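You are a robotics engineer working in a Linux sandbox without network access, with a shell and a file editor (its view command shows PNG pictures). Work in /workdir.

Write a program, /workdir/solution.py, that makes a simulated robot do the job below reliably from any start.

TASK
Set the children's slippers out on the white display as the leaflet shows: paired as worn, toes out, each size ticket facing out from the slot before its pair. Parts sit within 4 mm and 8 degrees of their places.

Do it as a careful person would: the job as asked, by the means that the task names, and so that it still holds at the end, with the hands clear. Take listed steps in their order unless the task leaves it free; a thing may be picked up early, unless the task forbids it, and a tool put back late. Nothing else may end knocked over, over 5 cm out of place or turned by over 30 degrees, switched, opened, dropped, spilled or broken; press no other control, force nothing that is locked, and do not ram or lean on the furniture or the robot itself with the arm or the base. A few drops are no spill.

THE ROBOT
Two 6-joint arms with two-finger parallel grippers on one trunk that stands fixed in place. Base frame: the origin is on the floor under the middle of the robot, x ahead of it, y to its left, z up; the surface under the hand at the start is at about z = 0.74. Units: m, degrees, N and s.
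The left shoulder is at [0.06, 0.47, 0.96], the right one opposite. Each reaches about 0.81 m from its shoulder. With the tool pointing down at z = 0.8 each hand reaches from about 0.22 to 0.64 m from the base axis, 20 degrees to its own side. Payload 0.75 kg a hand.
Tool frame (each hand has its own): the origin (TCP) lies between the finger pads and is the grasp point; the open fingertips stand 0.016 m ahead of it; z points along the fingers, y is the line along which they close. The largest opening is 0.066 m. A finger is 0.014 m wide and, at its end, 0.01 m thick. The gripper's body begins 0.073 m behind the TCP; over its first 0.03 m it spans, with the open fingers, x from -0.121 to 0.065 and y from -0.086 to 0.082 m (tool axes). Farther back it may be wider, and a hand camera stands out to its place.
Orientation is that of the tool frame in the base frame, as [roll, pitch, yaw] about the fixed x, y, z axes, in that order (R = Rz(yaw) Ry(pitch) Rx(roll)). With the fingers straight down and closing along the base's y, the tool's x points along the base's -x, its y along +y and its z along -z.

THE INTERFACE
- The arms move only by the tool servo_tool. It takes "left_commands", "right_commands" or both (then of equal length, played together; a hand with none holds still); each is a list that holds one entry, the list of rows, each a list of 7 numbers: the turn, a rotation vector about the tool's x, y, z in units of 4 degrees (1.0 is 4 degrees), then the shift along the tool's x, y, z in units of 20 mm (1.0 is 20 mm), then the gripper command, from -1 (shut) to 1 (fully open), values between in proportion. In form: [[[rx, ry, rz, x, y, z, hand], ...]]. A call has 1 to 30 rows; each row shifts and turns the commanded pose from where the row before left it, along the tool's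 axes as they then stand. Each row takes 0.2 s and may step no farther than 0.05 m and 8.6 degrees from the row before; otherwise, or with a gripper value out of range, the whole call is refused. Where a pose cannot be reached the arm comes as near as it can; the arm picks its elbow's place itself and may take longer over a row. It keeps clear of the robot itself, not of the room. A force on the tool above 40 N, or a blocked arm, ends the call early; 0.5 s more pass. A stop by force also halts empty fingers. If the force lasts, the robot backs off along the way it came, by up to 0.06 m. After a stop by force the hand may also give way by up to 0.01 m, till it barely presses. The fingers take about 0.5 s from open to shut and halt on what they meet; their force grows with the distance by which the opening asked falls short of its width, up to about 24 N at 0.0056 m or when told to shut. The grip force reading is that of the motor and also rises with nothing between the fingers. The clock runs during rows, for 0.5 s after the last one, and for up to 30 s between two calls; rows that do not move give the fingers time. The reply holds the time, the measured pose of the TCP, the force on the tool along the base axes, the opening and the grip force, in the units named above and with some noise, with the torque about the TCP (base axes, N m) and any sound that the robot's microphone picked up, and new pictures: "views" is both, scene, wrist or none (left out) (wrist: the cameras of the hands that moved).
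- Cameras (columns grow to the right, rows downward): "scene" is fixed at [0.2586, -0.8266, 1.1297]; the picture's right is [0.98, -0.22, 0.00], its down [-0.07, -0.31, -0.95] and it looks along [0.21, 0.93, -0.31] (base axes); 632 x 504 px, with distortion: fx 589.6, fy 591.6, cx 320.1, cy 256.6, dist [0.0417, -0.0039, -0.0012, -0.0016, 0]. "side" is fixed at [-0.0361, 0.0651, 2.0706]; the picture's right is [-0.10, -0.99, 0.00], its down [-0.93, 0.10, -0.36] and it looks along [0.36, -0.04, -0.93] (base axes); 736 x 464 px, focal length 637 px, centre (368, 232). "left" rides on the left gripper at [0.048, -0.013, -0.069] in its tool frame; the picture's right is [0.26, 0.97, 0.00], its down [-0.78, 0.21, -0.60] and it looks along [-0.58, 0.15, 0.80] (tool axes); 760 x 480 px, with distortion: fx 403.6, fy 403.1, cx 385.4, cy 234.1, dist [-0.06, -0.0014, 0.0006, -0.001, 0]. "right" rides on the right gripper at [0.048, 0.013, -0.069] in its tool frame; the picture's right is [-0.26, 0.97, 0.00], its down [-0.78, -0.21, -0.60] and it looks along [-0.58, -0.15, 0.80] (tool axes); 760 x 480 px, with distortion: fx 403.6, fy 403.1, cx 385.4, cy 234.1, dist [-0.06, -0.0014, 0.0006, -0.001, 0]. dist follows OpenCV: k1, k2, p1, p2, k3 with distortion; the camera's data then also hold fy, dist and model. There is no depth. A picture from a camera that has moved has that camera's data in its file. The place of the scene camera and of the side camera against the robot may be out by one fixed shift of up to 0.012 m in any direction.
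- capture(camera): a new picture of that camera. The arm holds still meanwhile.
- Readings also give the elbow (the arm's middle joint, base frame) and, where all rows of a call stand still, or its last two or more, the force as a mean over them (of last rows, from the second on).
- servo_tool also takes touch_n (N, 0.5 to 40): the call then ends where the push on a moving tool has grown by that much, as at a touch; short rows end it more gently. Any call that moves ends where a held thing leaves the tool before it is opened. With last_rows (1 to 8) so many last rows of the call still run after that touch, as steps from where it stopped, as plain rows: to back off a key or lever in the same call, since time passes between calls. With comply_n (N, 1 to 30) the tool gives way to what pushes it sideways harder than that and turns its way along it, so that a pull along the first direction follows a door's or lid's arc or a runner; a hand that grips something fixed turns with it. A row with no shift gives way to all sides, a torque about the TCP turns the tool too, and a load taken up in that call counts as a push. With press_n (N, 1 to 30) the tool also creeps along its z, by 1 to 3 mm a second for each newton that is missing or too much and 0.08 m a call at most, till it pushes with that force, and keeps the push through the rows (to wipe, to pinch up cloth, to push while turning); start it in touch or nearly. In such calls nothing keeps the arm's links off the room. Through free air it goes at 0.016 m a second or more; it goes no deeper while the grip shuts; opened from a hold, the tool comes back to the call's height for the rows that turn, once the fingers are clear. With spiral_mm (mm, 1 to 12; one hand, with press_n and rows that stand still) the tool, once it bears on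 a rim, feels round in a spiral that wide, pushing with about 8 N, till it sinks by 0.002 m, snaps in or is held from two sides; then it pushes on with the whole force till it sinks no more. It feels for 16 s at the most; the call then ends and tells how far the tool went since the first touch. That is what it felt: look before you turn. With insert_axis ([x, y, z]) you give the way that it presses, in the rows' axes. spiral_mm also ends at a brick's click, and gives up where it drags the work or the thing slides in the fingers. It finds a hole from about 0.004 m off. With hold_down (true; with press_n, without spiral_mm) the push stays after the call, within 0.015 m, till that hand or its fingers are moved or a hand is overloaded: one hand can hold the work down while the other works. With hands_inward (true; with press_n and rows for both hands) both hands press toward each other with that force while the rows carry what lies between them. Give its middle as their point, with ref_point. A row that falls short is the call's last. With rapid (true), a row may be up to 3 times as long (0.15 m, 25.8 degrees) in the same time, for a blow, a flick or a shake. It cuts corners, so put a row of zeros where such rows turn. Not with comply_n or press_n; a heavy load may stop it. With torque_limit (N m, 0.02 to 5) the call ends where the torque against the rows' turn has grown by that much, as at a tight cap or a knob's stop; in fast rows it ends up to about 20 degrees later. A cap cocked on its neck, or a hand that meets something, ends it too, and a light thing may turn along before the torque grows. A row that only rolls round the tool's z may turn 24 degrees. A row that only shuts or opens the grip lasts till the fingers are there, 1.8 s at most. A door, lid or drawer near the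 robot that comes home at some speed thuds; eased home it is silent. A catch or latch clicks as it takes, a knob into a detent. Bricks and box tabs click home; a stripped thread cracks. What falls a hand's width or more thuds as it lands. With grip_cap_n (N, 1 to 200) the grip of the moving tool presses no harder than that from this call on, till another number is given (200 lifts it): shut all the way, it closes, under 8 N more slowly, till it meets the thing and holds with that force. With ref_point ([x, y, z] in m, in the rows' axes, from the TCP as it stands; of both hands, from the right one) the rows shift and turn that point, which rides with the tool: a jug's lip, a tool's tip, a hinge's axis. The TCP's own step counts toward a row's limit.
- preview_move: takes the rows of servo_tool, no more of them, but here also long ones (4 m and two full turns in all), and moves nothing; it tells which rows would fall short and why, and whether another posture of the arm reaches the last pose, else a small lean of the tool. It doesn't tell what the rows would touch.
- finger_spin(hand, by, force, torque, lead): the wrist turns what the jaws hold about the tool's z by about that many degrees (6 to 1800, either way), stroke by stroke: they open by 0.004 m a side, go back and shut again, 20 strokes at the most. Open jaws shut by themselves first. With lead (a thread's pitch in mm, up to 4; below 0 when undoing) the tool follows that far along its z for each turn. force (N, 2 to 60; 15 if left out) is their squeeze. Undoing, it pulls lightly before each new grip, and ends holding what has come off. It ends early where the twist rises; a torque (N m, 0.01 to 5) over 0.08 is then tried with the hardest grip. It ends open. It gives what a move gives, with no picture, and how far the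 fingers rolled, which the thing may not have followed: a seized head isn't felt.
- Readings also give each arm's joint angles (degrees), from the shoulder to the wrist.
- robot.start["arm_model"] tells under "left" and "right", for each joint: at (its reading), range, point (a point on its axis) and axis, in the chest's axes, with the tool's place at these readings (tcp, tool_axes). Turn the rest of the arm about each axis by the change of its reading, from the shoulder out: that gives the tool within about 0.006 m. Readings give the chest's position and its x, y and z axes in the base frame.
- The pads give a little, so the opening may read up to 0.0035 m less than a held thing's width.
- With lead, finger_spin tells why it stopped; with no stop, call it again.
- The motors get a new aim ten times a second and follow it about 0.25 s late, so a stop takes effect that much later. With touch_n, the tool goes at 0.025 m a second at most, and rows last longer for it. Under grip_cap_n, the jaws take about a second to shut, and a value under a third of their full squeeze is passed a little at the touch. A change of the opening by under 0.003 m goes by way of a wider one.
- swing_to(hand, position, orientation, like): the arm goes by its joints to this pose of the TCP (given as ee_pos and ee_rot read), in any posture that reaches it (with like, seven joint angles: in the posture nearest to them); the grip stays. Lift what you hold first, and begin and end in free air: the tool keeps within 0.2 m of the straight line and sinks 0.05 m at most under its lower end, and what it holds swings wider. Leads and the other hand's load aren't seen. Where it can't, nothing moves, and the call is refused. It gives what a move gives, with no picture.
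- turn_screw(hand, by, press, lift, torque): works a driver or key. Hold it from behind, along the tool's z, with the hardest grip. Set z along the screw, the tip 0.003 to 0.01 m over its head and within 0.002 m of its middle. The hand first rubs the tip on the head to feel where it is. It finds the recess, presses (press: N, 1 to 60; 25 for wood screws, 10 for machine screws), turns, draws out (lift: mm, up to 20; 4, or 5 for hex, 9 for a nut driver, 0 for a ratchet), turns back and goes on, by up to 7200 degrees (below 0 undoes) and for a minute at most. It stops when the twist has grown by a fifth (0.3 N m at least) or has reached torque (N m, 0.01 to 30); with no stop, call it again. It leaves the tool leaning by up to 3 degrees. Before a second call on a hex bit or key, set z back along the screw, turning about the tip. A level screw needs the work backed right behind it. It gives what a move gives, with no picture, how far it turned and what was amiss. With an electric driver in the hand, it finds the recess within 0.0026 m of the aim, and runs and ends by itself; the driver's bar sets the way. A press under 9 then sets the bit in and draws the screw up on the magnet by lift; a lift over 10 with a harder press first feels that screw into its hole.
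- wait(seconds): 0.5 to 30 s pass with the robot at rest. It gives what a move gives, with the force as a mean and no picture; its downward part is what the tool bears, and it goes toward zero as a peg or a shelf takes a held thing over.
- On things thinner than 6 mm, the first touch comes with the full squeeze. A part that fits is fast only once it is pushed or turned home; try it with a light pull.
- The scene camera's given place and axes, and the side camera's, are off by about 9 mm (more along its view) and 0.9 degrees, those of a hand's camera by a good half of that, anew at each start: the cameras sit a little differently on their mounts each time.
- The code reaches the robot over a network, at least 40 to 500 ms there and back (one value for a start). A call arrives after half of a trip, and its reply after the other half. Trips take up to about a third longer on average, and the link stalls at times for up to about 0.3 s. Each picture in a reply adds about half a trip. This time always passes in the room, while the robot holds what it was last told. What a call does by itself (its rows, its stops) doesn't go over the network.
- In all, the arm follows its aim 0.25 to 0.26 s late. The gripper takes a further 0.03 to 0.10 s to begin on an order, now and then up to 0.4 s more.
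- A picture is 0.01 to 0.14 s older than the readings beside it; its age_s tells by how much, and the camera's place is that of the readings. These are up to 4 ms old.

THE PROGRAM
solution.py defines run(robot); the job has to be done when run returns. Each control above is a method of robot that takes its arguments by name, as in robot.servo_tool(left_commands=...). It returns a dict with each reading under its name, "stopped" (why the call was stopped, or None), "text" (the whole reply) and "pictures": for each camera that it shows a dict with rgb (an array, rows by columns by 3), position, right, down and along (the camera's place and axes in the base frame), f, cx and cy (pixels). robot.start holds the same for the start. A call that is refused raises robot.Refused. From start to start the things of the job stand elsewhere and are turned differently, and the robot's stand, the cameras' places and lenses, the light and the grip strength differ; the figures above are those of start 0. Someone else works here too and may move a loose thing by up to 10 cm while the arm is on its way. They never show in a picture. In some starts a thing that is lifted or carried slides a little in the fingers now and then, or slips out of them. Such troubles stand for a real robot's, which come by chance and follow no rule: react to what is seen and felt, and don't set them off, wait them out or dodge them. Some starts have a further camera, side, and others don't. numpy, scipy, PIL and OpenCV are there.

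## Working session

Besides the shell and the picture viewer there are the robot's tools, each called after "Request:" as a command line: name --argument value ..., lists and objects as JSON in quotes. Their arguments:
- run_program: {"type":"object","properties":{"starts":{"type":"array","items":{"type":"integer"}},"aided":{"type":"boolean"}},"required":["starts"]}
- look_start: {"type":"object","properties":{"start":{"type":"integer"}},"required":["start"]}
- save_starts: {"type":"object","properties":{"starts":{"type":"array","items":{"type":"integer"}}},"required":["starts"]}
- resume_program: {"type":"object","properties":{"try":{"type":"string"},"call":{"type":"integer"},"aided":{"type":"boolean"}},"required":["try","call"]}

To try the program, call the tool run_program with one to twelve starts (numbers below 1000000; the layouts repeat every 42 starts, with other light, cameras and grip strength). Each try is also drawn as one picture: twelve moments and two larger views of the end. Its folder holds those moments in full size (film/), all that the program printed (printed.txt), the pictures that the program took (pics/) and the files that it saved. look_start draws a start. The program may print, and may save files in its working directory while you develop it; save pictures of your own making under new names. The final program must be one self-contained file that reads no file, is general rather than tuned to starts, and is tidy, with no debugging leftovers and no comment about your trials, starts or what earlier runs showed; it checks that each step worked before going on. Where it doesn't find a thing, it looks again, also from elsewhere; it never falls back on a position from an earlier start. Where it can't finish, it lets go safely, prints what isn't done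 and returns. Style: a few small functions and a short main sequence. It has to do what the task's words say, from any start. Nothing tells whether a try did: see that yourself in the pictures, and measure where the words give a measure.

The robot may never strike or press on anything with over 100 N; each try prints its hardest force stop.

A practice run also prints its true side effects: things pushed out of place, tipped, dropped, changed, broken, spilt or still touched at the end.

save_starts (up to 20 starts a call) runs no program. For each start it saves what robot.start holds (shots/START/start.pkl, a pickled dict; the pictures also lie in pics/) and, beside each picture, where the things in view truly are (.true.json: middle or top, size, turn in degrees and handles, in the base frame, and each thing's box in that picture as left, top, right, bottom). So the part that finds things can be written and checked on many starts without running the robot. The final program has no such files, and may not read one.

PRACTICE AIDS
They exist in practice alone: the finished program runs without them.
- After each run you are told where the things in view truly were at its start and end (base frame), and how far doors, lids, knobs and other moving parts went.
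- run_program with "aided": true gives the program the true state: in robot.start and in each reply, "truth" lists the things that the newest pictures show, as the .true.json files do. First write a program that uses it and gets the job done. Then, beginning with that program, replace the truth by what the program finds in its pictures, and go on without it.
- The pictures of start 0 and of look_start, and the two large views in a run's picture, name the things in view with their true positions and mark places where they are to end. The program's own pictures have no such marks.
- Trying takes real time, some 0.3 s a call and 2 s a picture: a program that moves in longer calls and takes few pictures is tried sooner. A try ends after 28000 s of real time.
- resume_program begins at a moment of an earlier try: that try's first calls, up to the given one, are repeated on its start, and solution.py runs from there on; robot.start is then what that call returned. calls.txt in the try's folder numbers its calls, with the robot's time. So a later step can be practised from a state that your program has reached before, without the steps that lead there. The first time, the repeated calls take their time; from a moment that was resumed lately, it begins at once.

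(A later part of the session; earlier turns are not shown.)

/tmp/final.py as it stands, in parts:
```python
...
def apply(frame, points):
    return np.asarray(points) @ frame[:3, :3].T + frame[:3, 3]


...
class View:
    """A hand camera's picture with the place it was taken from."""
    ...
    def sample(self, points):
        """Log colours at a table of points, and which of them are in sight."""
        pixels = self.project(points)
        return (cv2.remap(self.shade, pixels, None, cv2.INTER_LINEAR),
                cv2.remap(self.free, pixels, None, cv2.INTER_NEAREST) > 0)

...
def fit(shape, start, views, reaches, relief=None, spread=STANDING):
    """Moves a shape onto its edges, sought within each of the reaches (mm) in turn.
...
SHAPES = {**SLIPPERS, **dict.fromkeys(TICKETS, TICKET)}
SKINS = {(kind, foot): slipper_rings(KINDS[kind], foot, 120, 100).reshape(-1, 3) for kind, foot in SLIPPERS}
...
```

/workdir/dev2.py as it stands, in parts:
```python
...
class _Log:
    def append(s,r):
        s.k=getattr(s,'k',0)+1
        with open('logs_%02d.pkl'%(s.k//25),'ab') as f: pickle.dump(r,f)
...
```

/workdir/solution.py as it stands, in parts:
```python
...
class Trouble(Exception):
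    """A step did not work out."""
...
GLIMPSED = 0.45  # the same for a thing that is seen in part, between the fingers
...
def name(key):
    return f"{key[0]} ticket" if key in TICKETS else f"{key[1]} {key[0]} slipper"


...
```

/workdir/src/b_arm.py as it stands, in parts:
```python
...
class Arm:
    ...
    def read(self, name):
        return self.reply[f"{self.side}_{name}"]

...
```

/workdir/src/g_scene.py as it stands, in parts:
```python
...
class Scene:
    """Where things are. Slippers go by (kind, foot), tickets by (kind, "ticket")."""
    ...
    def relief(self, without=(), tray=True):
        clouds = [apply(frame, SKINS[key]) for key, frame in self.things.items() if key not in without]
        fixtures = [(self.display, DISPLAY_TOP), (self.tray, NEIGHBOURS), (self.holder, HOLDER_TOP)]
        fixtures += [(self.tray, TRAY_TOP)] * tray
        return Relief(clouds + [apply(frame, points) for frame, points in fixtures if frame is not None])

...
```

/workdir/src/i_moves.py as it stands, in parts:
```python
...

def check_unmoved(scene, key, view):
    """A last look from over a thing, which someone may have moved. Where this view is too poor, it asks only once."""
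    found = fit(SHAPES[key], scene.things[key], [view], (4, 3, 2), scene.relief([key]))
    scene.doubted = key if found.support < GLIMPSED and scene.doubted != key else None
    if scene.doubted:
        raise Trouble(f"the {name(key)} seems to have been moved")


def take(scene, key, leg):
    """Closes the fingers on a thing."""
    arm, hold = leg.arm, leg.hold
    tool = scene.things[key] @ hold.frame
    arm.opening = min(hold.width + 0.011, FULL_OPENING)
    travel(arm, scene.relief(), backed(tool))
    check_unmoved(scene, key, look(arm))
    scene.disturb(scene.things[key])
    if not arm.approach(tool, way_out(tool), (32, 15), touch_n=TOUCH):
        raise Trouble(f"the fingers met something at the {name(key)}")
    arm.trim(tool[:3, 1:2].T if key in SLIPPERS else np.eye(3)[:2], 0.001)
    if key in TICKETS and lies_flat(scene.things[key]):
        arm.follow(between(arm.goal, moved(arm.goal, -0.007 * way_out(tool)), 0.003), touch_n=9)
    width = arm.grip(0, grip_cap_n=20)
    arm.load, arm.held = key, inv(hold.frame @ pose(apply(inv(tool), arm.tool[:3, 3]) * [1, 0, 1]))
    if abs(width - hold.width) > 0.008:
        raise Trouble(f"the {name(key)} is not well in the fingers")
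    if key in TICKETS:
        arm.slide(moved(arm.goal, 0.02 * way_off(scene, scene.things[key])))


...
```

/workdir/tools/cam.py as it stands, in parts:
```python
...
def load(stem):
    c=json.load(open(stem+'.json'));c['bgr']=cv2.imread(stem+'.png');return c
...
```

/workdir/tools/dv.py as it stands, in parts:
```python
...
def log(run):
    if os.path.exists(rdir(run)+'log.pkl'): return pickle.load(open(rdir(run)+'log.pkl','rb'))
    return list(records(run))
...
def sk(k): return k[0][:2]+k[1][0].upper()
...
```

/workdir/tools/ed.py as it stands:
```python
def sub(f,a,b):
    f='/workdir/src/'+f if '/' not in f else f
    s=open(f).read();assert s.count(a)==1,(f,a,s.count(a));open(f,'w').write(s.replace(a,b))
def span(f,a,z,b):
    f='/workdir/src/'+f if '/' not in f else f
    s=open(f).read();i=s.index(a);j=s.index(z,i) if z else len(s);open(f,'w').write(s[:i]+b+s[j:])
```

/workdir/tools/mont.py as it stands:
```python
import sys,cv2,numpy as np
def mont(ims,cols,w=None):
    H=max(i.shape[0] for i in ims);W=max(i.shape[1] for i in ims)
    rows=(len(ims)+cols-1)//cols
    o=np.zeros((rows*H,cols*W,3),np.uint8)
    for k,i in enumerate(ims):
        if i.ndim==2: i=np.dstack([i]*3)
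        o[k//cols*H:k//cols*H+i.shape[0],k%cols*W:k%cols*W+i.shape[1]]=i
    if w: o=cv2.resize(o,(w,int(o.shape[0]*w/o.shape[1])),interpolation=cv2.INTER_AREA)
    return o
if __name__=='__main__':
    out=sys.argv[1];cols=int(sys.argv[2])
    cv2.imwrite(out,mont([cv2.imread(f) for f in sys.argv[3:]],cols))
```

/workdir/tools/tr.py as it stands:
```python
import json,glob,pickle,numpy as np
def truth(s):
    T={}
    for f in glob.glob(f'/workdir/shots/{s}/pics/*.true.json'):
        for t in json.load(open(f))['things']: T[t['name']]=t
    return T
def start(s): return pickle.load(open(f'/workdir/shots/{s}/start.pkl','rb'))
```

Request:
run_program --starts '[120,64,67,68,70,72]'

```text
start 120: the program ran to its end; ended at 1824 s after 831 calls; force stops 0; side effects: none; picture: runs/034_start120/film.png
truly, at the start (base frame, m): small right-foot pink mule middle [0.441, 0.249, 0.765], turned -97.0 degrees; small left-foot pink mule middle [0.452, -0.037, 0.765], turned 98.0 degrees; pink size ticket middle [0.732, -0.343, 0.767], turned -95.0 degrees; small right-foot purple rabbit slipper middle [0.426, -0.236, 0.768], turned 83.0 degrees; small left-foot purple rabbit slipper middle [0.435, 0.055, 0.768], turned -88.0 degrees; purple size ticket middle [0.661, -0.337, 0.767], turned -95.0 degrees; small right-foot black cat slipper middle [0.429, -0.139, 0.769], turned -95.0 degrees; small left-foot black cat slipper middle [0.444, 0.346, 0.77], turned 92.0 degrees; black size ticket middle [0.768, -0.346, 0.767], turned -95.0 degrees; small right-foot grey bear slipper middle [0.438, 0.152, 0.773], turned 86.0 degrees; small left-foot grey bear slipper middle [0.423, -0.333, 0.773], turned -90.0 degrees; grey size ticket middle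 [0.697, -0.34, 0.767], turned -95.0 degrees; green scent jar middle [0.45, -0.64, 0.77], turned -91.0 degrees; yellow scent wick middle [0.46, -0.55, 0.762], turned 90.0 degrees; yellow scent jar middle [0.545, -0.64, 0.77], turned -80.0 degrees; tester base middle [0.53, -0.82, 0.754], turned -90.0 degrees
truly, at the end (base frame, m): small right-foot pink mule middle [0.655, 0.35, 0.791], turned -96.0 degrees; small left-foot pink mule middle [0.658, 0.275, 0.791], turned -85.0 degrees; pink size ticket middle [0.556, 0.312, 0.765], turned -90.0 degrees; small right-foot purple rabbit slipper middle [0.656, 0.193, 0.794], turned -93.0 degrees; small left-foot purple rabbit slipper middle [0.655, 0.117, 0.794], turned -87.0 degrees; purple size ticket middle [0.556, 0.154, 0.765], turned -90.0 degrees; small right-foot black cat slipper middle [0.654, 0.033, 0.795], turned -93.0 degrees; small left-foot black cat slipper middle [0.657, -0.04, 0.796], turned -86.0 degrees; black size ticket middle [0.556, -0.004, 0.765], turned -89.0 degrees; small right-foot grey bear slipper middle [0.658, -0.124, 0.799], turned -91.0 degrees; small left-foot grey bear slipper middle [0.656, -0.198, 0.799], turned -89.0 degrees; grey size ticket middle [0.555, -0.162, 0.765], turned -90.0 degrees; pink gift box right front ear middle [0.362, 0.633, 0.741], turned to -0.0 degrees (shut 90.0, open 0.0); red-dot baby slipper middle [0.41, 0.475, 0.756], turned -87.0 degrees; yellow scent wick middle [0.46, -0.55, 0.762], turned 90.0 degrees; green scent jar middle [0.45, -0.64, 0.77], turned -91.0 degrees
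truly, parts that move: pink gift box right front ear turns from 90 (shut) to 0 (open) degrees: -0 at the start, -0 to -0 on the way, -0 at the end; pink gift box right inner wall turns from 90 (shut) to 0 (open) degrees: 0 at the start, 0 to 0 on the way, 0 at the end; pink gift box right wall top turns from 90 (shut) to 0 (open) degrees: 0 at the start, 0 to 0 on the way, 0 at the end; pink gift box right outer wall turns from 90 (shut) to 0 (open) degrees: 0 at the start, 0 to 0 on the way, 0 at the end; pink gift box right back ear turns from 90 (shut) to 0 (open) degrees: 0 at the start, 0 to 0 on the way, 0 at the end; pink gift box right lid wing turns from 90 (shut) to 0 (open) degrees: 0 at the start, 0 to 0 on the way, 0 at the end
Setback: the right purple slipper seems to have been moved.
Setback: the right purple slipper is not where it was.
All slippers and tickets are in place.

start 64: the program ran to its end; ended at 1373 s after 687 calls; force stops 0; side effects: none; picture: runs/034_start64/film.png
truly, at the start (base frame, m): small right-foot pink mule middle [0.371, 0.258, 0.765], turned -95.0 degrees; small left-foot pink mule middle [0.37, -0.033, 0.765], turned 96.0 degrees; pink size ticket middle [0.645, -0.345, 0.767], turned -73.0 degrees; small right-foot purple rabbit slipper middle [0.37, -0.227, 0.768], turned 85.0 degrees; small left-foot purple rabbit slipper middle [0.37, 0.064, 0.768], turned -86.0 degrees; purple size ticket middle [0.576, -0.366, 0.767], turned -73.0 degrees; small right-foot black cat slipper middle [0.37, -0.13, 0.769], turned -93.0 degrees; small left-foot black cat slipper middle [0.371, 0.355, 0.77], turned 94.0 degrees; black size ticket middle [0.679, -0.334, 0.767], turned -73.0 degrees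; small right-foot grey bear slipper middle [0.37, 0.161, 0.773], turned 88.0 degrees; small left-foot grey bear slipper middle [0.369, -0.324, 0.773], turned -88.0 degrees; grey size ticket middle [0.61, -0.356, 0.767], turned -73.0 degrees; long carton tray middle [0.37, 0.016, 0.753], turned -90.0 degrees; red-dot baby slipper middle [0.36, 0.475, 0.756], turned -87.0 degrees
truly, at the end (base frame, m): small right-foot pink mule middle [0.605, 0.348, 0.791], turned -97.0 degrees; small left-foot pink mule middle [0.607, 0.275, 0.791], turned -84.0 degrees; pink size ticket middle [0.507, 0.312, 0.765], turned -90.0 degrees; small right-foot purple rabbit slipper middle [0.606, 0.191, 0.794], turned -94.0 degrees; small left-foot purple rabbit slipper middle [0.606, 0.117, 0.794], turned -86.0 degrees; purple size ticket middle [0.506, 0.154, 0.765], turned -90.0 degrees; small right-foot black cat slipper middle [0.605, 0.033, 0.795], turned -94.0 degrees; small left-foot black cat slipper middle [0.604, -0.04, 0.796], turned -87.0 degrees; black size ticket middle [0.507, -0.004, 0.765], turned -90.0 degrees; small right-foot grey bear slipper middle [0.606, -0.122, 0.799], turned -93.0 degrees; small left-foot grey bear slipper middle [0.607, -0.198, 0.799], turned -88.0 degrees; grey size ticket middle [0.507, -0.162, 0.765], turned -90.0 degrees; yellow scent wick middle [0.41, -0.55, 0.762], turned 90.0 degrees; red-dot baby slipper middle [0.36, 0.475, 0.756], turned -87.0 degrees; pink gift box right front ear middle [0.312, 0.633, 0.741], turned to -0.0 degrees (shut 90.0, open 0.0); green scent jar middle [0.4, -0.64, 0.77], turned -91.0 degrees
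truly, parts that move: pink gift box right front ear turns from 90 (shut) to 0 (open) degrees: -0 at the start, -0 to -0 on the way, -0 at the end; pink gift box right inner wall turns from 90 (shut) to 0 (open) degrees: 0 at the start, 0 to 0 on the way, 0 at the end; pink gift box right wall top turns from 90 (shut) to 0 (open) degrees: 0 at the start, 0 to 0 on the way, 0 at the end; pink gift box right back ear turns from 90 (shut) to 0 (open) degrees: 0 at the start, 0 to 0 on the way, 0 at the end; pink gift box right outer wall turns from 90 (shut) to 0 (open) degrees: 0 at the start, 0 to 0 on the way, 0 at the end; pink gift box right lid wing turns from 90 (shut) to 0 (open) degrees: 0 at the start, 0 to 0 on the way, 0 at the end
Setback: the right purple slipper seems to have been moved.
Setback: the right purple slipper is not where it was.
All slippers and tickets are in place.

start 67: the program ran to its end; ended at 1600 s after 712 calls; force stops 0; side effects: none; picture: runs/034_start67/film.png
truly, at the start (base frame, m): small right-foot pink mule middle [0.369, 0.296, 0.765], turned -93.0 degrees; small left-foot pink mule middle [0.378, 0.005, 0.765], turned 98.0 degrees; pink size ticket middle [0.634, -0.319, 0.767], turned -95.0 degrees; small right-foot purple rabbit slipper middle [0.384, -0.189, 0.768], turned 87.0 degrees; small left-foot purple rabbit slipper middle [0.375, 0.102, 0.768], turned -84.0 degrees; purple size ticket middle [0.563, -0.313, 0.767], turned -95.0 degrees; small right-foot black cat slipper middle [0.381, -0.092, 0.769], turned -91.0 degrees; small left-foot black cat slipper middle [0.366, 0.392, 0.77], turned 96.0 degrees; black size ticket middle [0.67, -0.321, 0.767], turned -95.0 degrees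; small right-foot grey bear slipper middle [0.372, 0.199, 0.773], turned 90.0 degrees; small left-foot grey bear slipper middle [0.387, -0.286, 0.773], turned -86.0 degrees; grey size ticket middle [0.599, -0.316, 0.767], turned -95.0 degrees; long carton tray middle [0.377, 0.053, 0.753], turned -88.0 degrees
truly, at the end (base frame, m): small right-foot pink mule middle [0.605, 0.399, 0.791], turned -96.0 degrees; small left-foot pink mule middle [0.605, 0.325, 0.791], turned -86.0 degrees; pink size ticket middle [0.507, 0.362, 0.765], turned -90.0 degrees; small right-foot purple rabbit slipper middle [0.606, 0.241, 0.794], turned -93.0 degrees; small left-foot purple rabbit slipper middle [0.607, 0.166, 0.794], turned -86.0 degrees; purple size ticket middle [0.507, 0.204, 0.765], turned -90.0 degrees; small right-foot black cat slipper middle [0.608, 0.082, 0.795], turned -92.0 degrees; small left-foot black cat slipper middle [0.604, 0.009, 0.796], turned -87.0 degrees; black size ticket middle [0.507, 0.046, 0.765], turned -90.0 degrees; small right-foot grey bear slipper middle [0.605, -0.074, 0.799], turned -92.0 degrees; small left-foot grey bear slipper middle [0.605, -0.15, 0.799], turned -88.0 degrees; grey size ticket middle [0.507, -0.112, 0.765], turned -90.0 degrees; red-dot baby slipper middle [0.36, 0.525, 0.756], turned -87.0 degrees; green scent jar middle [0.4, -0.59, 0.77], turned -91.0 degrees; yellow scent wick middle [0.41, -0.5, 0.762], turned 90.0 degrees; pink gift box right inner wall middle [0.403, 0.609, 0.741], turned to 0.0 degrees (shut 90.0, open 0.0)
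truly, parts that move: pink gift box right inner wall turns from 90 (shut) to 0 (open) degrees: 0 at the start, 0 to 0 on the way, 0 at the end; pink gift box right front ear turns from 90 (shut) to 0 (open) degrees: -0 at the start, -0 to -0 on the way, -0 at the end; pink gift box right wall top turns from 90 (shut) to 0 (open) degrees: 0 at the start, 0 to 0 on the way, 0 at the end; pink gift box right outer wall turns from 90 (shut) to 0 (open) degrees: 0 at the start, 0 to 0 on the way, 0 at the end; pink gift box right lid wing turns from 90 (shut) to 0 (open) degrees: 0 at the start, 0 to 0 on the way, 0 at the end
Setback: the left arm was stopped: stopped in row 9 (left hand): the held thing left the tool; the commanded pose is now the measured one.
Setback: the purple ticket seems to have been moved.
Setback: the pink ticket seems to have been moved.
All slippers and tickets are in place.

start 68: the program ran to its end; ended at 1473 s after 701 calls; force stops 0; side effects: none; picture: runs/034_start68/film.png
truly, at the start (base frame, m): small right-foot pink mule middle [0.391, 0.244, 0.765], turned -96.0 degrees; small left-foot pink mule middle [0.386, -0.047, 0.765], turned 95.0 degrees; pink size ticket middle [0.626, -0.311, 0.767], turned -95.0 degrees; small right-foot purple rabbit slipper middle [0.382, -0.241, 0.768], turned 84.0 degrees; small left-foot purple rabbit slipper middle [0.387, 0.05, 0.768], turned -87.0 degrees; purple size ticket middle [0.554, -0.305, 0.767], turned -95.0 degrees; small right-foot black cat slipper middle [0.384, -0.144, 0.769], turned -94.0 degrees; small left-foot black cat slipper middle [0.392, 0.341, 0.77], turned 93.0 degrees; black size ticket middle [0.662, -0.314, 0.767], turned -95.0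 degrees; small right-foot grey bear slipper middle [0.389, 0.147, 0.773], turned 87.0 degrees; small left-foot grey bear slipper middle [0.38, -0.338, 0.773], turned -89.0 degrees; grey size ticket middle [0.59, -0.308, 0.767], turned -95.0 degrees; long carton tray middle [0.386, 0.001, 0.753], turned -91.0 degrees; red-dot baby slipper middle [0.36, 0.475, 0.756], turned -87.0 degrees
truly, at the end (base frame, m): small right-foot pink mule middle [0.604, 0.349, 0.791], turned -96.0 degrees; small left-foot pink mule middle [0.604, 0.275, 0.791], turned -84.0 degrees; pink size ticket middle [0.507, 0.312, 0.765], turned -90.0 degrees; small right-foot purple rabbit slipper middle [0.606, 0.192, 0.794], turned -93.0 degrees; small left-foot purple rabbit slipper middle [0.606, 0.117, 0.794], turned -86.0 degrees; purple size ticket middle [0.506, 0.154, 0.765], turned -90.0 degrees; small right-foot black cat slipper middle [0.604, 0.035, 0.795], turned -93.0 degrees; small left-foot black cat slipper middle [0.605, -0.041, 0.796], turned -87.0 degrees; black size ticket middle [0.506, -0.004, 0.765], turned -90.0 degrees; small right-foot grey bear slipper middle [0.605, -0.124, 0.799], turned -92.0 degrees; small left-foot grey bear slipper middle [0.606, -0.198, 0.799], turned -88.0 degrees; grey size ticket middle [0.506, -0.162, 0.765], turned -90.0 degrees; yellow scent wick middle [0.41, -0.55, 0.762], turned 90.0 degrees; red-dot baby slipper middle [0.36, 0.475, 0.756], turned -87.0 degrees; green scent jar middle [0.4, -0.64, 0.77], turned -91.0 degrees; pink gift box right inner wall middle [0.403, 0.559, 0.741], turned to 0.0 degrees (shut 90.0, open 0.0)
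truly, parts that move: pink gift box right front ear turns from 90 (shut) to 0 (open) degrees: -0 at the start, -0 to -0 on the way, -0 at the end; pink gift box right inner wall turns from 90 (shut) to 0 (open) degrees: 0 at the start, 0 to 0 on the way, 0 at the end; pink gift box right wall top turns from 90 (shut) to 0 (open) degrees: 0 at the start, 0 to 0 on the way, 0 at the end; pink gift box right back ear turns from 90 (shut) to 0 (open) degrees: 0 at the start, 0 to 0 on the way, 0 at the end; pink gift box right lid wing turns from 90 (shut) to 0 (open) degrees: 0 at the start, 0 to 0 on the way, 0 at the end; pink gift box right outer wall turns from 90 (shut) to 0 (open) degrees: 0 at the start, 0 to 0 on the way, 0 at the end
Setback: the right black slipper seems to have been moved.
Setback: the right black slipper is not where it was.
All slippers and tickets are in place.

start 70: the program ran to its end; ended at 1417 s after 739 calls; force stops 0; side effects: none; picture: runs/034_start70/film.png
truly, at the start (base frame, m): small right-foot pink mule middle [0.369, 0.247, 0.765], turned -95.0 degrees; small left-foot pink mule middle [0.37, -0.044, 0.765], turned 96.0 degrees; pink size ticket middle [0.706, -0.333, 0.767], turned -79.0 degrees; small right-foot purple rabbit slipper middle [0.37, -0.238, 0.768], turned 85.0 degrees; small left-foot purple rabbit slipper middle [0.37, 0.053, 0.768], turned -86.0 degrees; purple size ticket middle [0.636, -0.347, 0.767], turned -79.0 degrees; small right-foot black cat slipper middle [0.37, -0.141, 0.769], turned -93.0 degrees; small left-foot black cat slipper middle [0.369, 0.344, 0.77], turned 94.0 degrees; black size ticket middle [0.742, -0.326, 0.767], turned -79.0 degrees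; small right-foot grey bear slipper middle [0.37, 0.15, 0.773], turned 88.0 degrees; small left-foot grey bear slipper middle [0.37, -0.335, 0.773], turned -88.0 degrees; grey size ticket middle [0.671, -0.34, 0.767], turned -79.0 degrees; green scent jar middle [0.4, -0.64, 0.77], turned -91.0 degrees; yellow scent wick middle [0.41, -0.55, 0.762], turned 90.0 degrees; yellow scent jar middle [0.495, -0.64, 0.77], turned -80.0 degrees; tester base middle [0.48, -0.82, 0.754], turned -90.0 degrees
truly, at the end (base frame, m): small right-foot pink mule middle [0.605, 0.348, 0.791], turned -95.0 degrees; small left-foot pink mule middle [0.606, 0.274, 0.791], turned -84.0 degrees; pink size ticket middle [0.507, 0.312, 0.765], turned -90.0 degrees; small right-foot purple rabbit slipper middle [0.606, 0.191, 0.794], turned -94.0 degrees; small left-foot purple rabbit slipper middle [0.606, 0.117, 0.794], turned -86.0 degrees; purple size ticket middle [0.507, 0.154, 0.765], turned -90.0 degrees; small right-foot black cat slipper middle [0.606, 0.033, 0.795], turned -93.0 degrees; small left-foot black cat slipper middle [0.605, -0.041, 0.796], turned -86.0 degrees; black size ticket middle [0.506, -0.004, 0.765], turned -90.0 degrees; small right-foot grey bear slipper middle [0.606, -0.125, 0.799], turned -92.0 degrees; small left-foot grey bear slipper middle [0.608, -0.199, 0.799], turned -88.0 degrees; grey size ticket middle [0.506, -0.162, 0.765], turned -90.0 degrees; red-dot baby slipper middle [0.36, 0.475, 0.756], turned -87.0 degrees; yellow scent wick middle [0.41, -0.55, 0.762], turned 90.0 degrees; pink gift box right front ear middle [0.312, 0.633, 0.741], turned to -0.0 degrees (shut 90.0, open 0.0); green scent jar middle [0.4, -0.64, 0.77], turned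 -91.0 degrees
truly, parts that move: pink gift box right front ear turns from 90 (shut) to 0 (open) degrees: -0 at the start, -0 to -0 on the way, -0 at the end; pink gift box right inner wall turns from 90 (shut) to 0 (open) degrees: 0 at the start, 0 to 0 on the way, 0 at the end; pink gift box right wall top turns from 90 (shut) to 0 (open) degrees: 0 at the start, 0 to 0 on the way, 0 at the end; pink gift box right back ear turns from 90 (shut) to 0 (open) degrees: 0 at the start, 0 to 0 on the way, 0 at the end; pink gift box right outer wall turns from 90 (shut) to 0 (open) degrees: 0 at the start, 0 to 0 on the way, 0 at the end
All slippers and tickets are in place.

start 72: the program ran to its end; ended at 1532 s after 714 calls; force stops 0; side effects: none; picture: runs/034_start72/film.png
truly, at the start (base frame, m): small right-foot pink mule middle [0.377, 0.246, 0.765], turned -95.0 degrees; small left-foot pink mule middle [0.375, -0.045, 0.765], turned 96.0 degrees; pink size ticket middle [0.692, -0.339, 0.767], turned -96.0 degrees; small right-foot purple rabbit slipper middle [0.374, -0.238, 0.768], turned 85.0 degrees; small left-foot purple rabbit slipper middle [0.376, 0.053, 0.768], turned -86.0 degrees; purple size ticket middle [0.62, -0.332, 0.767], turned -96.0 degrees; small right-foot black cat slipper middle [0.374, -0.142, 0.769], turned -93.0 degrees; small left-foot black cat slipper middle [0.377, 0.343, 0.77], turned 94.0 degrees; black size ticket middle [0.728, -0.342, 0.767], turned -96.0 degrees; small right-foot grey bear slipper middle [0.376, 0.15, 0.773], turned 88.0 degrees; small left-foot grey bear slipper middle [0.373, -0.335, 0.773], turned -88.0 degrees; grey size ticket middle [0.656, -0.335, 0.767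], turned -96.0 degrees; long carton tray middle [0.375, 0.004, 0.753], turned -90.0 degrees; red-dot baby slipper middle [0.36, 0.475, 0.756], turned -87.0 degrees
truly, at the end (base frame, m): small right-foot pink mule middle [0.605, 0.348, 0.791], turned -96.0 degrees; small left-foot pink mule middle [0.607, 0.275, 0.791], turned -84.0 degrees; pink size ticket middle [0.507, 0.312, 0.765], turned -90.0 degrees; small right-foot purple rabbit slipper middle [0.606, 0.192, 0.794], turned -94.0 degrees; small left-foot purple rabbit slipper middle [0.606, 0.116, 0.794], turned -87.0 degrees; purple size ticket middle [0.506, 0.154, 0.765], turned -90.0 degrees; small right-foot black cat slipper middle [0.606, 0.032, 0.795], turned -94.0 degrees; small left-foot black cat slipper middle [0.606, -0.042, 0.796], turned -87.0 degrees; black size ticket middle [0.506, -0.004, 0.765], turned -90.0 degrees; small right-foot grey bear slipper middle [0.606, -0.125, 0.799], turned -93.0 degrees; small left-foot grey bear slipper middle [0.605, -0.199, 0.799], turned -88.0 degrees; grey size ticket middle [0.507, -0.162, 0.765], turned -90.0 degrees; red-dot baby slipper middle [0.36, 0.475, 0.756], turned -87.0 degrees; yellow scent wick middle [0.41, -0.55, 0.762], turned 90.0 degrees; pink gift box right front ear middle [0.312, 0.633, 0.741], turned to -0.0 degrees (shut 90.0, open 0.0); green scent jar middle [0.4, -0.64, 0.77], turned -91.0 degrees
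truly, parts that move: pink gift box right front ear turns from 90 (shut) to 0 (open) degrees: -0 at the start, -0 to -0 on the way, -0 at the end; pink gift box right inner wall turns from 90 (shut) to 0 (open) degrees: 0 at the start, 0 to 0 on the way, 0 at the end; pink gift box right wall top turns from 90 (shut) to 0 (open) degrees: 0 at the start, 0 to 0 on the way, 0 at the end; pink gift box right back ear turns from 90 (shut) to 0 (open) degrees: 0 at the start, 0 to 0 on the way, 0 at the end; pink gift box right outer wall turns from 90 (shut) to 0 (open) degrees: 0 at the start, 0 to 0 on the way, 0 at the end; pink gift box right lid wing turns from 90 (shut) to 0 (open) degrees: 0 at the start, 0 to 0 on the way, 0 at the end
All slippers and tickets are in place.
```

```bash
cd /workdir
cat src/[a-y]_*.py | cmp - solution.py && echo same; ls runs/034_start67 runs/034_start67/film; ls runs/034_start67/pics | wc -l
```

```text
same
runs/034_start67:
calls.txt
film
film.png
pics
printed.txt
solution.py

runs/034_start67/film:
00_0s.png
01_46s.png
02_98s.png
03_147s.png
04_242s.png
05_383s.png
06_530s.png
07_820s.png
08_964s.png
09_1131s.png
10_1403s.png
11_1600s.png
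318
```

View /workdir/runs/034_start67/film.png

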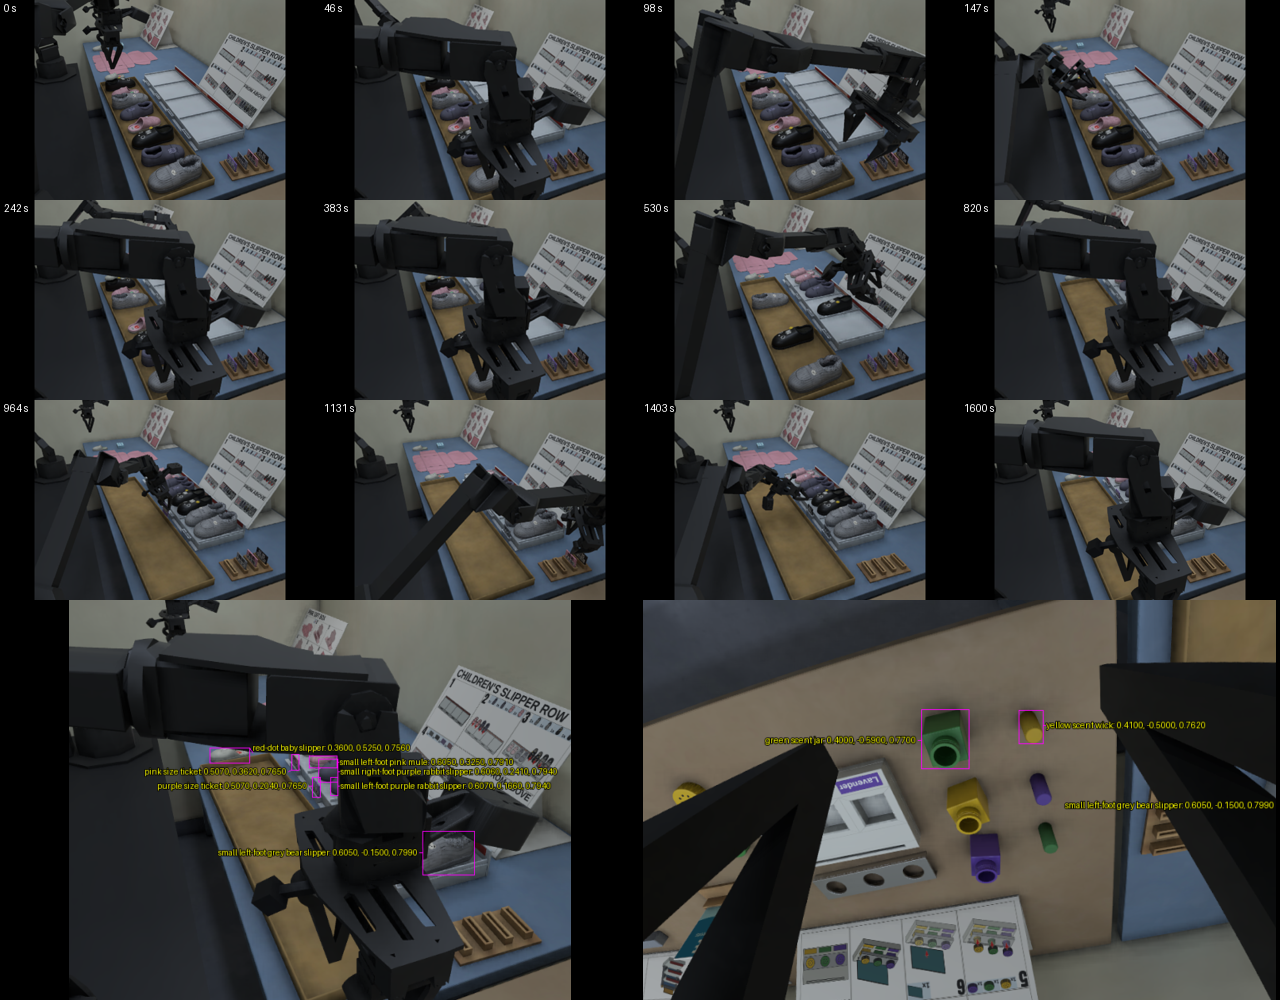

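```bash
cd /workdir; ls runs/034_start67/pics | grep png | tr '\n' ' ' | cut -c1-1800; echo; sed -n '1,4p' runs/034_start67/calls.txt | cut -c1-200; grep -n -i capture runs/034_start67/calls.txt | awk '{print $1,$2,$3,$4,$5,$6}' | sed -n '95,160p' | tr '\n' ';' | cut -c1-3500
```

```text
000_left.png 000_right.png 000_scene.png 000_side.png 006_left.png 010_left.png 014_left.png 018_left.png 023_left.png 027_left.png 031_left.png 035_left.png 039_left.png 043_left.png 046_left.png 050_left.png 054_left.png 059_right.png 063_right.png 067_right.png 071_right.png 076_right.png 080_right.png 084_right.png 087_right.png 091_right.png 095_right.png 098_right.png 102_right.png 105_right.png 110_left.png 112_left.png 132_left.png 135_left.png 140_right.png 142_right.png 161_left.png 163_left.png 179_left.png 183_left.png 186_left.png 189_left.png 192_left.png 195_left.png 211_left.png 214_left.png 218_left.png 221_left.png 224_left.png 226_left.png 241_left.png 245_left.png 248_left.png 251_left.png 254_left.png 257_left.png 275_left.png 281_right.png 287_left.png 289_left.png 300_left.png 304_left.png 307_left.png 310_left.png 314_left.png 316_left.png 335_right.png 337_right.png 352_right.png 357_left.png 364_right.png 367_right.png 373_left.png 376_left.png 392_left.png 396_left.png 399_left.png 402_left.png 405_left.png 410_right.png 413_right.png 417_right.png 433_right.png 436_right.png 439_right.png 443_right.png 446_right.png 449_right.png 451_right.png 455_right.png 458_right.png 460_right.png 471_right.png 480_right.png 487_left.png 490_left.png 494_left.png 503_left.png 509_left.png 515_left.png 518_left.png 523_right.png 526_right.png 528_right.png 537_right.png 543_right.png 549_right.png 552_right.png 556_right.png 559_right.png 561_right.png 565_right.png 568_right.png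 570_right.png 579_right.png 584_right.png 592_left.png 595_left.png 598_left.png 607_left.png 613_left.png 620_left.png 623_left.png 628_right.png 631_right.png 633_right.png 642_right.png 647_right.png 655_left.png 658_left.png 661_left.png 672_left.png 677_left.png 685_right.png

1 4.8 s servo_tool
2 10.3 s servo_tool
3 14.0 s servo_tool
4 15.3 s servo_tool
457:457 1044.2 s capture  ;463:463 1056.6 s capture  ;466:466 1061.0 s capture  ;470:470 1074.9 s capture  ;473:473 1079.7 s capture  ;475:475 1083.7 s capture  ;484:484 1099.3 s capture  ;490:490 1108.6 s capture  ;496:496 1120.1 s capture  ;499:499 1124.8 s capture  ;502:502 1132.7 s capture  ;505:505 1137.2 s capture  ;507:507 1141.6 s capture  ;511:511 1148.9 s capture  ;514:514 1153.1 s capture  ;516:516 1157.4 s capture  ;525:525 1174.8 s capture  ;530:530 1182.7 s capture  ;537:537 1205.2 s capture  ;540:540 1209.9 s capture  ;543:543 1222.5 s capture  ;552:552 1239.9 s capture  ;558:558 1249.3 s capture  ;564:564 1260.9 s capture  ;567:567 1265.1 s capture  ;572:572 1281.3 s capture  ;575:575 1290.2 s capture  ;577:577 1293.5 s capture  ;586:586 1311.6 s capture  ;591:591 1319.0 s capture  ;598:598 1341.2 s capture  ;601:601 1345.9 s capture  ;604:604 1359.4 s capture  ;615:615 1375.8 s capture  ;620:620 1383.4 s capture  ;627:627 1403.2 s capture  ;631:631 1416.5 s capture  ;634:634 1427.0 s capture  ;637:637 1431.3 s capture  ;640:640 1437.1 s capture  ;643:643 1441.8 s capture  ;646:646 1447.1 s capture  ;649:649 1451.8 s capture  ;652:652 1456.1 s capture  ;655:655 1460.6 s capture  ;658:658 1466.6 s capture  ;661:661 1471.3 s capture  ;664:664 1476.2 s capture  ;669:669 1493.9 s capture  ;672:672 1498.0 s capture  ;675:675 1502.3 s capture  ;678:678 1507.9 s capture  ;681:681 1512.4 s capture  ;685:685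 1524.6 s capture  ;688:688 1528.8 s capture  ;691:691 1535.5 s capture  ;694:694 1539.9 s capture  ;698:698 1553.6 s capture  ;702:702 1567.0 s capture  ;707:707 1585.1 s capture  ;710:710 1589.0 s capture  ;
```

```bash
cd /workdir; python3 - <<'E'
import sys,glob,cv2,numpy as np;sys.path.insert(0,'tools')
from mont import mont
d='runs/034_start67/pics/';F=sorted(glob.glob(d+'*.png'));print([f.split('/')[-1] for f in F[-24:]])
pick=['449_right','451_right','455_right','458_right','460_right','561_right']
fs=[d+p+'.png' for p in pick]+F[-12:][::2]
ims=[]
for f in fs:
    im=cv2.imread(f);im=(255*(im/255.)**.7).astype(np.uint8);cv2.putText(im,f.split('/')[-1],(10,40),0,1.1,(0,255,255),2);ims.append(im)
cv2.imwrite('v/c12_b.png',mont(ims,3,1520))
E
```

```text
['692_left.png', '695_left.png', '698_left.png', '701_left.png', '704_left.png', '707_left.png', '710_left.png', '713_left.png', '716_left.png', '719_left.png', '722_left.png', '728_right.png', '731_right.png', '734_right.png', '737_right.png', '740_right.png', '744_left.png', '747_left.png', '750_left.png', '753_left.png', '757_right.png', '762_left.png', '767_right.png', '770_right.png']
```

View /workdir/v/c12_b.png

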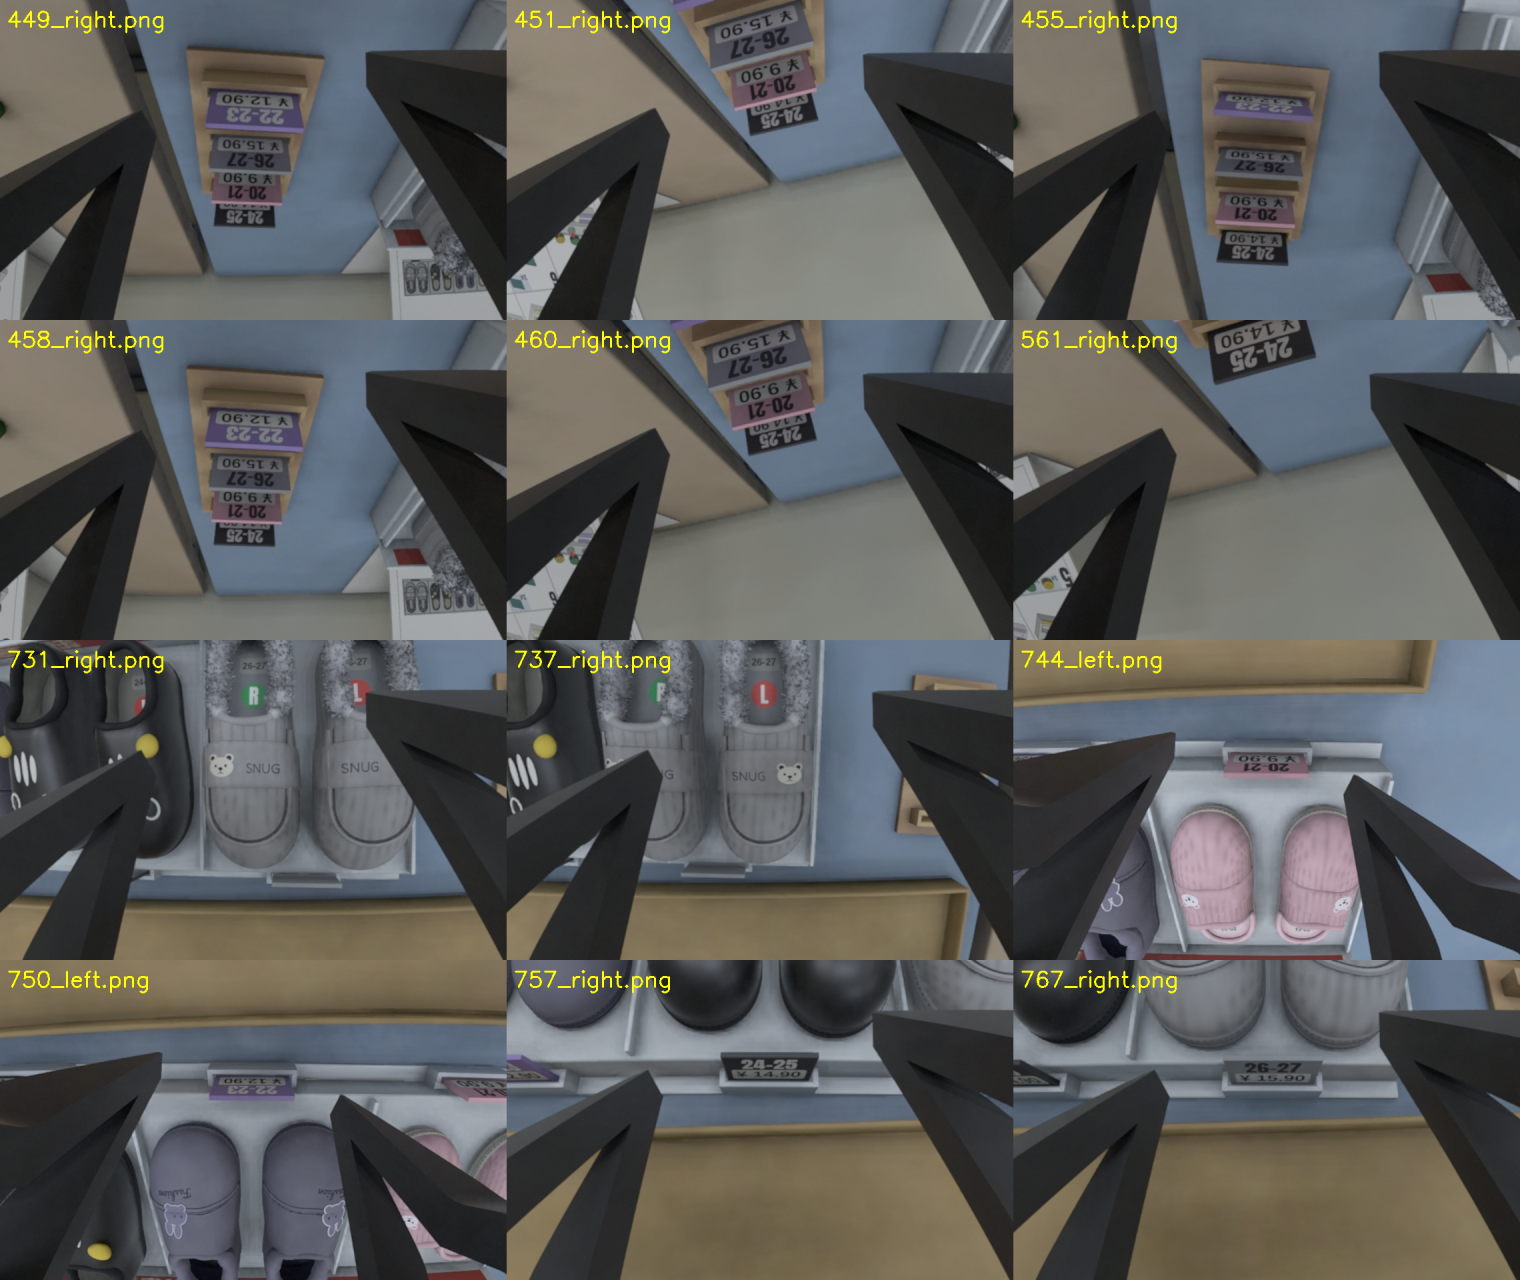

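```bash
cd /workdir; cat > /tmp/a10.py <<'E'
exec(open('/workdir/tools/dv.py').read())
D=pickle.load(open('/tmp/last.pkl','rb'));o=[]
for run,n,key,sd,vd,sh in D:
    sc=Scene();sc.__dict__.update(sd);v=View.__new__(View);v.__dict__.update(vd);v.shade=cv2.GaussianBlur(np.log(v.rgb.astype(np.float32)+15),(0,0),.8)
    f=sc.things[key];o.append((round(float(v.sample(apply(f,SKINS[key][::7])[None])[1].mean()),2),round(float(fit(SHAPES[key],f,[v],(4,3,2),sc.relief([key])).support),2),sk(key),round(sh)))
print(sorted(x for x in o if x[2][2]=='T')[:14]);print(sorted(x for x in o if x[2][2]!='T')[:10]);print([x for x in o if x[3]>3])
E
python3 /tmp/a10.py
```

```text
[(0.0, 0.0, 'blT', 0), (0.05, 0.57, 'blT', 0), (0.07, 0.71, 'blT', 0), (0.08, 0.66, 'piT', 0), (0.08, 0.73, 'blT', 0), (0.09, 0.72, 'piT', 0), (0.1, 0.69, 'puT', 0), (0.1, 0.74, 'puT', 0), (0.1, 0.77, 'blT', 0), (0.12, 0.79, 'piT', 0), (0.13, 0.77, 'puT', 0), (0.15, 0.75, 'piT', 0), (0.15, 0.76, 'puT', 0), (0.15, 0.79, 'piT', 0)]
[(0.37, 0.68, 'blR', 0), (0.39, 0.58, 'blL', 0), (0.39, 0.64, 'blR', 0), (0.4, 0.66, 'blR', 0), (0.41, 0.61, 'blR', 0), (0.41, 0.66, 'blR', 0), (0.41, 0.67, 'blR', 0), (0.41, 0.69, 'blL', 0), (0.42, 0.59, 'grR', 0), (0.42, 0.65, 'blL', 0)]
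[(0.49, 0.21, 'blR', 97), (0.49, 0.3, 'grR', 45), (0.53, 0.21, 'puR', 29)]
```

```bash
cd /workdir; cat > /tmp/e5.py <<'E'
import sys;sys.path.insert(0,'/workdir/tools')
from ed import sub,span
span('i_moves.py','def check_unmoved','def take(','''def check_unmoved(scene, key, view):
    """A last look from over a thing, which someone may have moved; a doubt that a close look has cleared is not raised again."""
    frame = scene.things[key]
    in_view = view.sample(apply(frame, SKINS[key][::7])[None])[1].mean() > 0.15
    gone = in_view and fit(SHAPES[key], frame, [view], (4, 3, 2), scene.relief([key])).support < GLIMPSED
    scene.doubted = key if gone and scene.doubted != key else None
    if scene.doubted:
        raise Trouble(f"the {name(key)} seems to have been moved")


''')
E
python3 /tmp/e5.py; cat src/[a-y]_*.py > solution.py; cat > /tmp/a11.py <<'E'
exec(open('/workdir/tools/dv.py').read())
D=pickle.load(open('/tmp/last.pkl','rb'))
for run,n,key,sd,vd,sh in D:
    sc=Scene();sc.__dict__.update(sd);v=View.__new__(View);v.__dict__.update(vd);v.shade=cv2.GaussianBlur(np.log(v.rgb.astype(np.float32)+15),(0,0),.8)
    try: check_unmoved(sc,key,v)
    except Trouble as e: print(run,n,round(sh),e)
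E
python3 /tmp/a11.py; rm -rf src_bak9; cp -r src src_bak9
```

```text
033_start57 243 97 the right black slipper seems to have been moved
033_start69 382 45 the right grey slipper seems to have been moved
033_start78 134 29 the right purple slipper seems to have been moved
```

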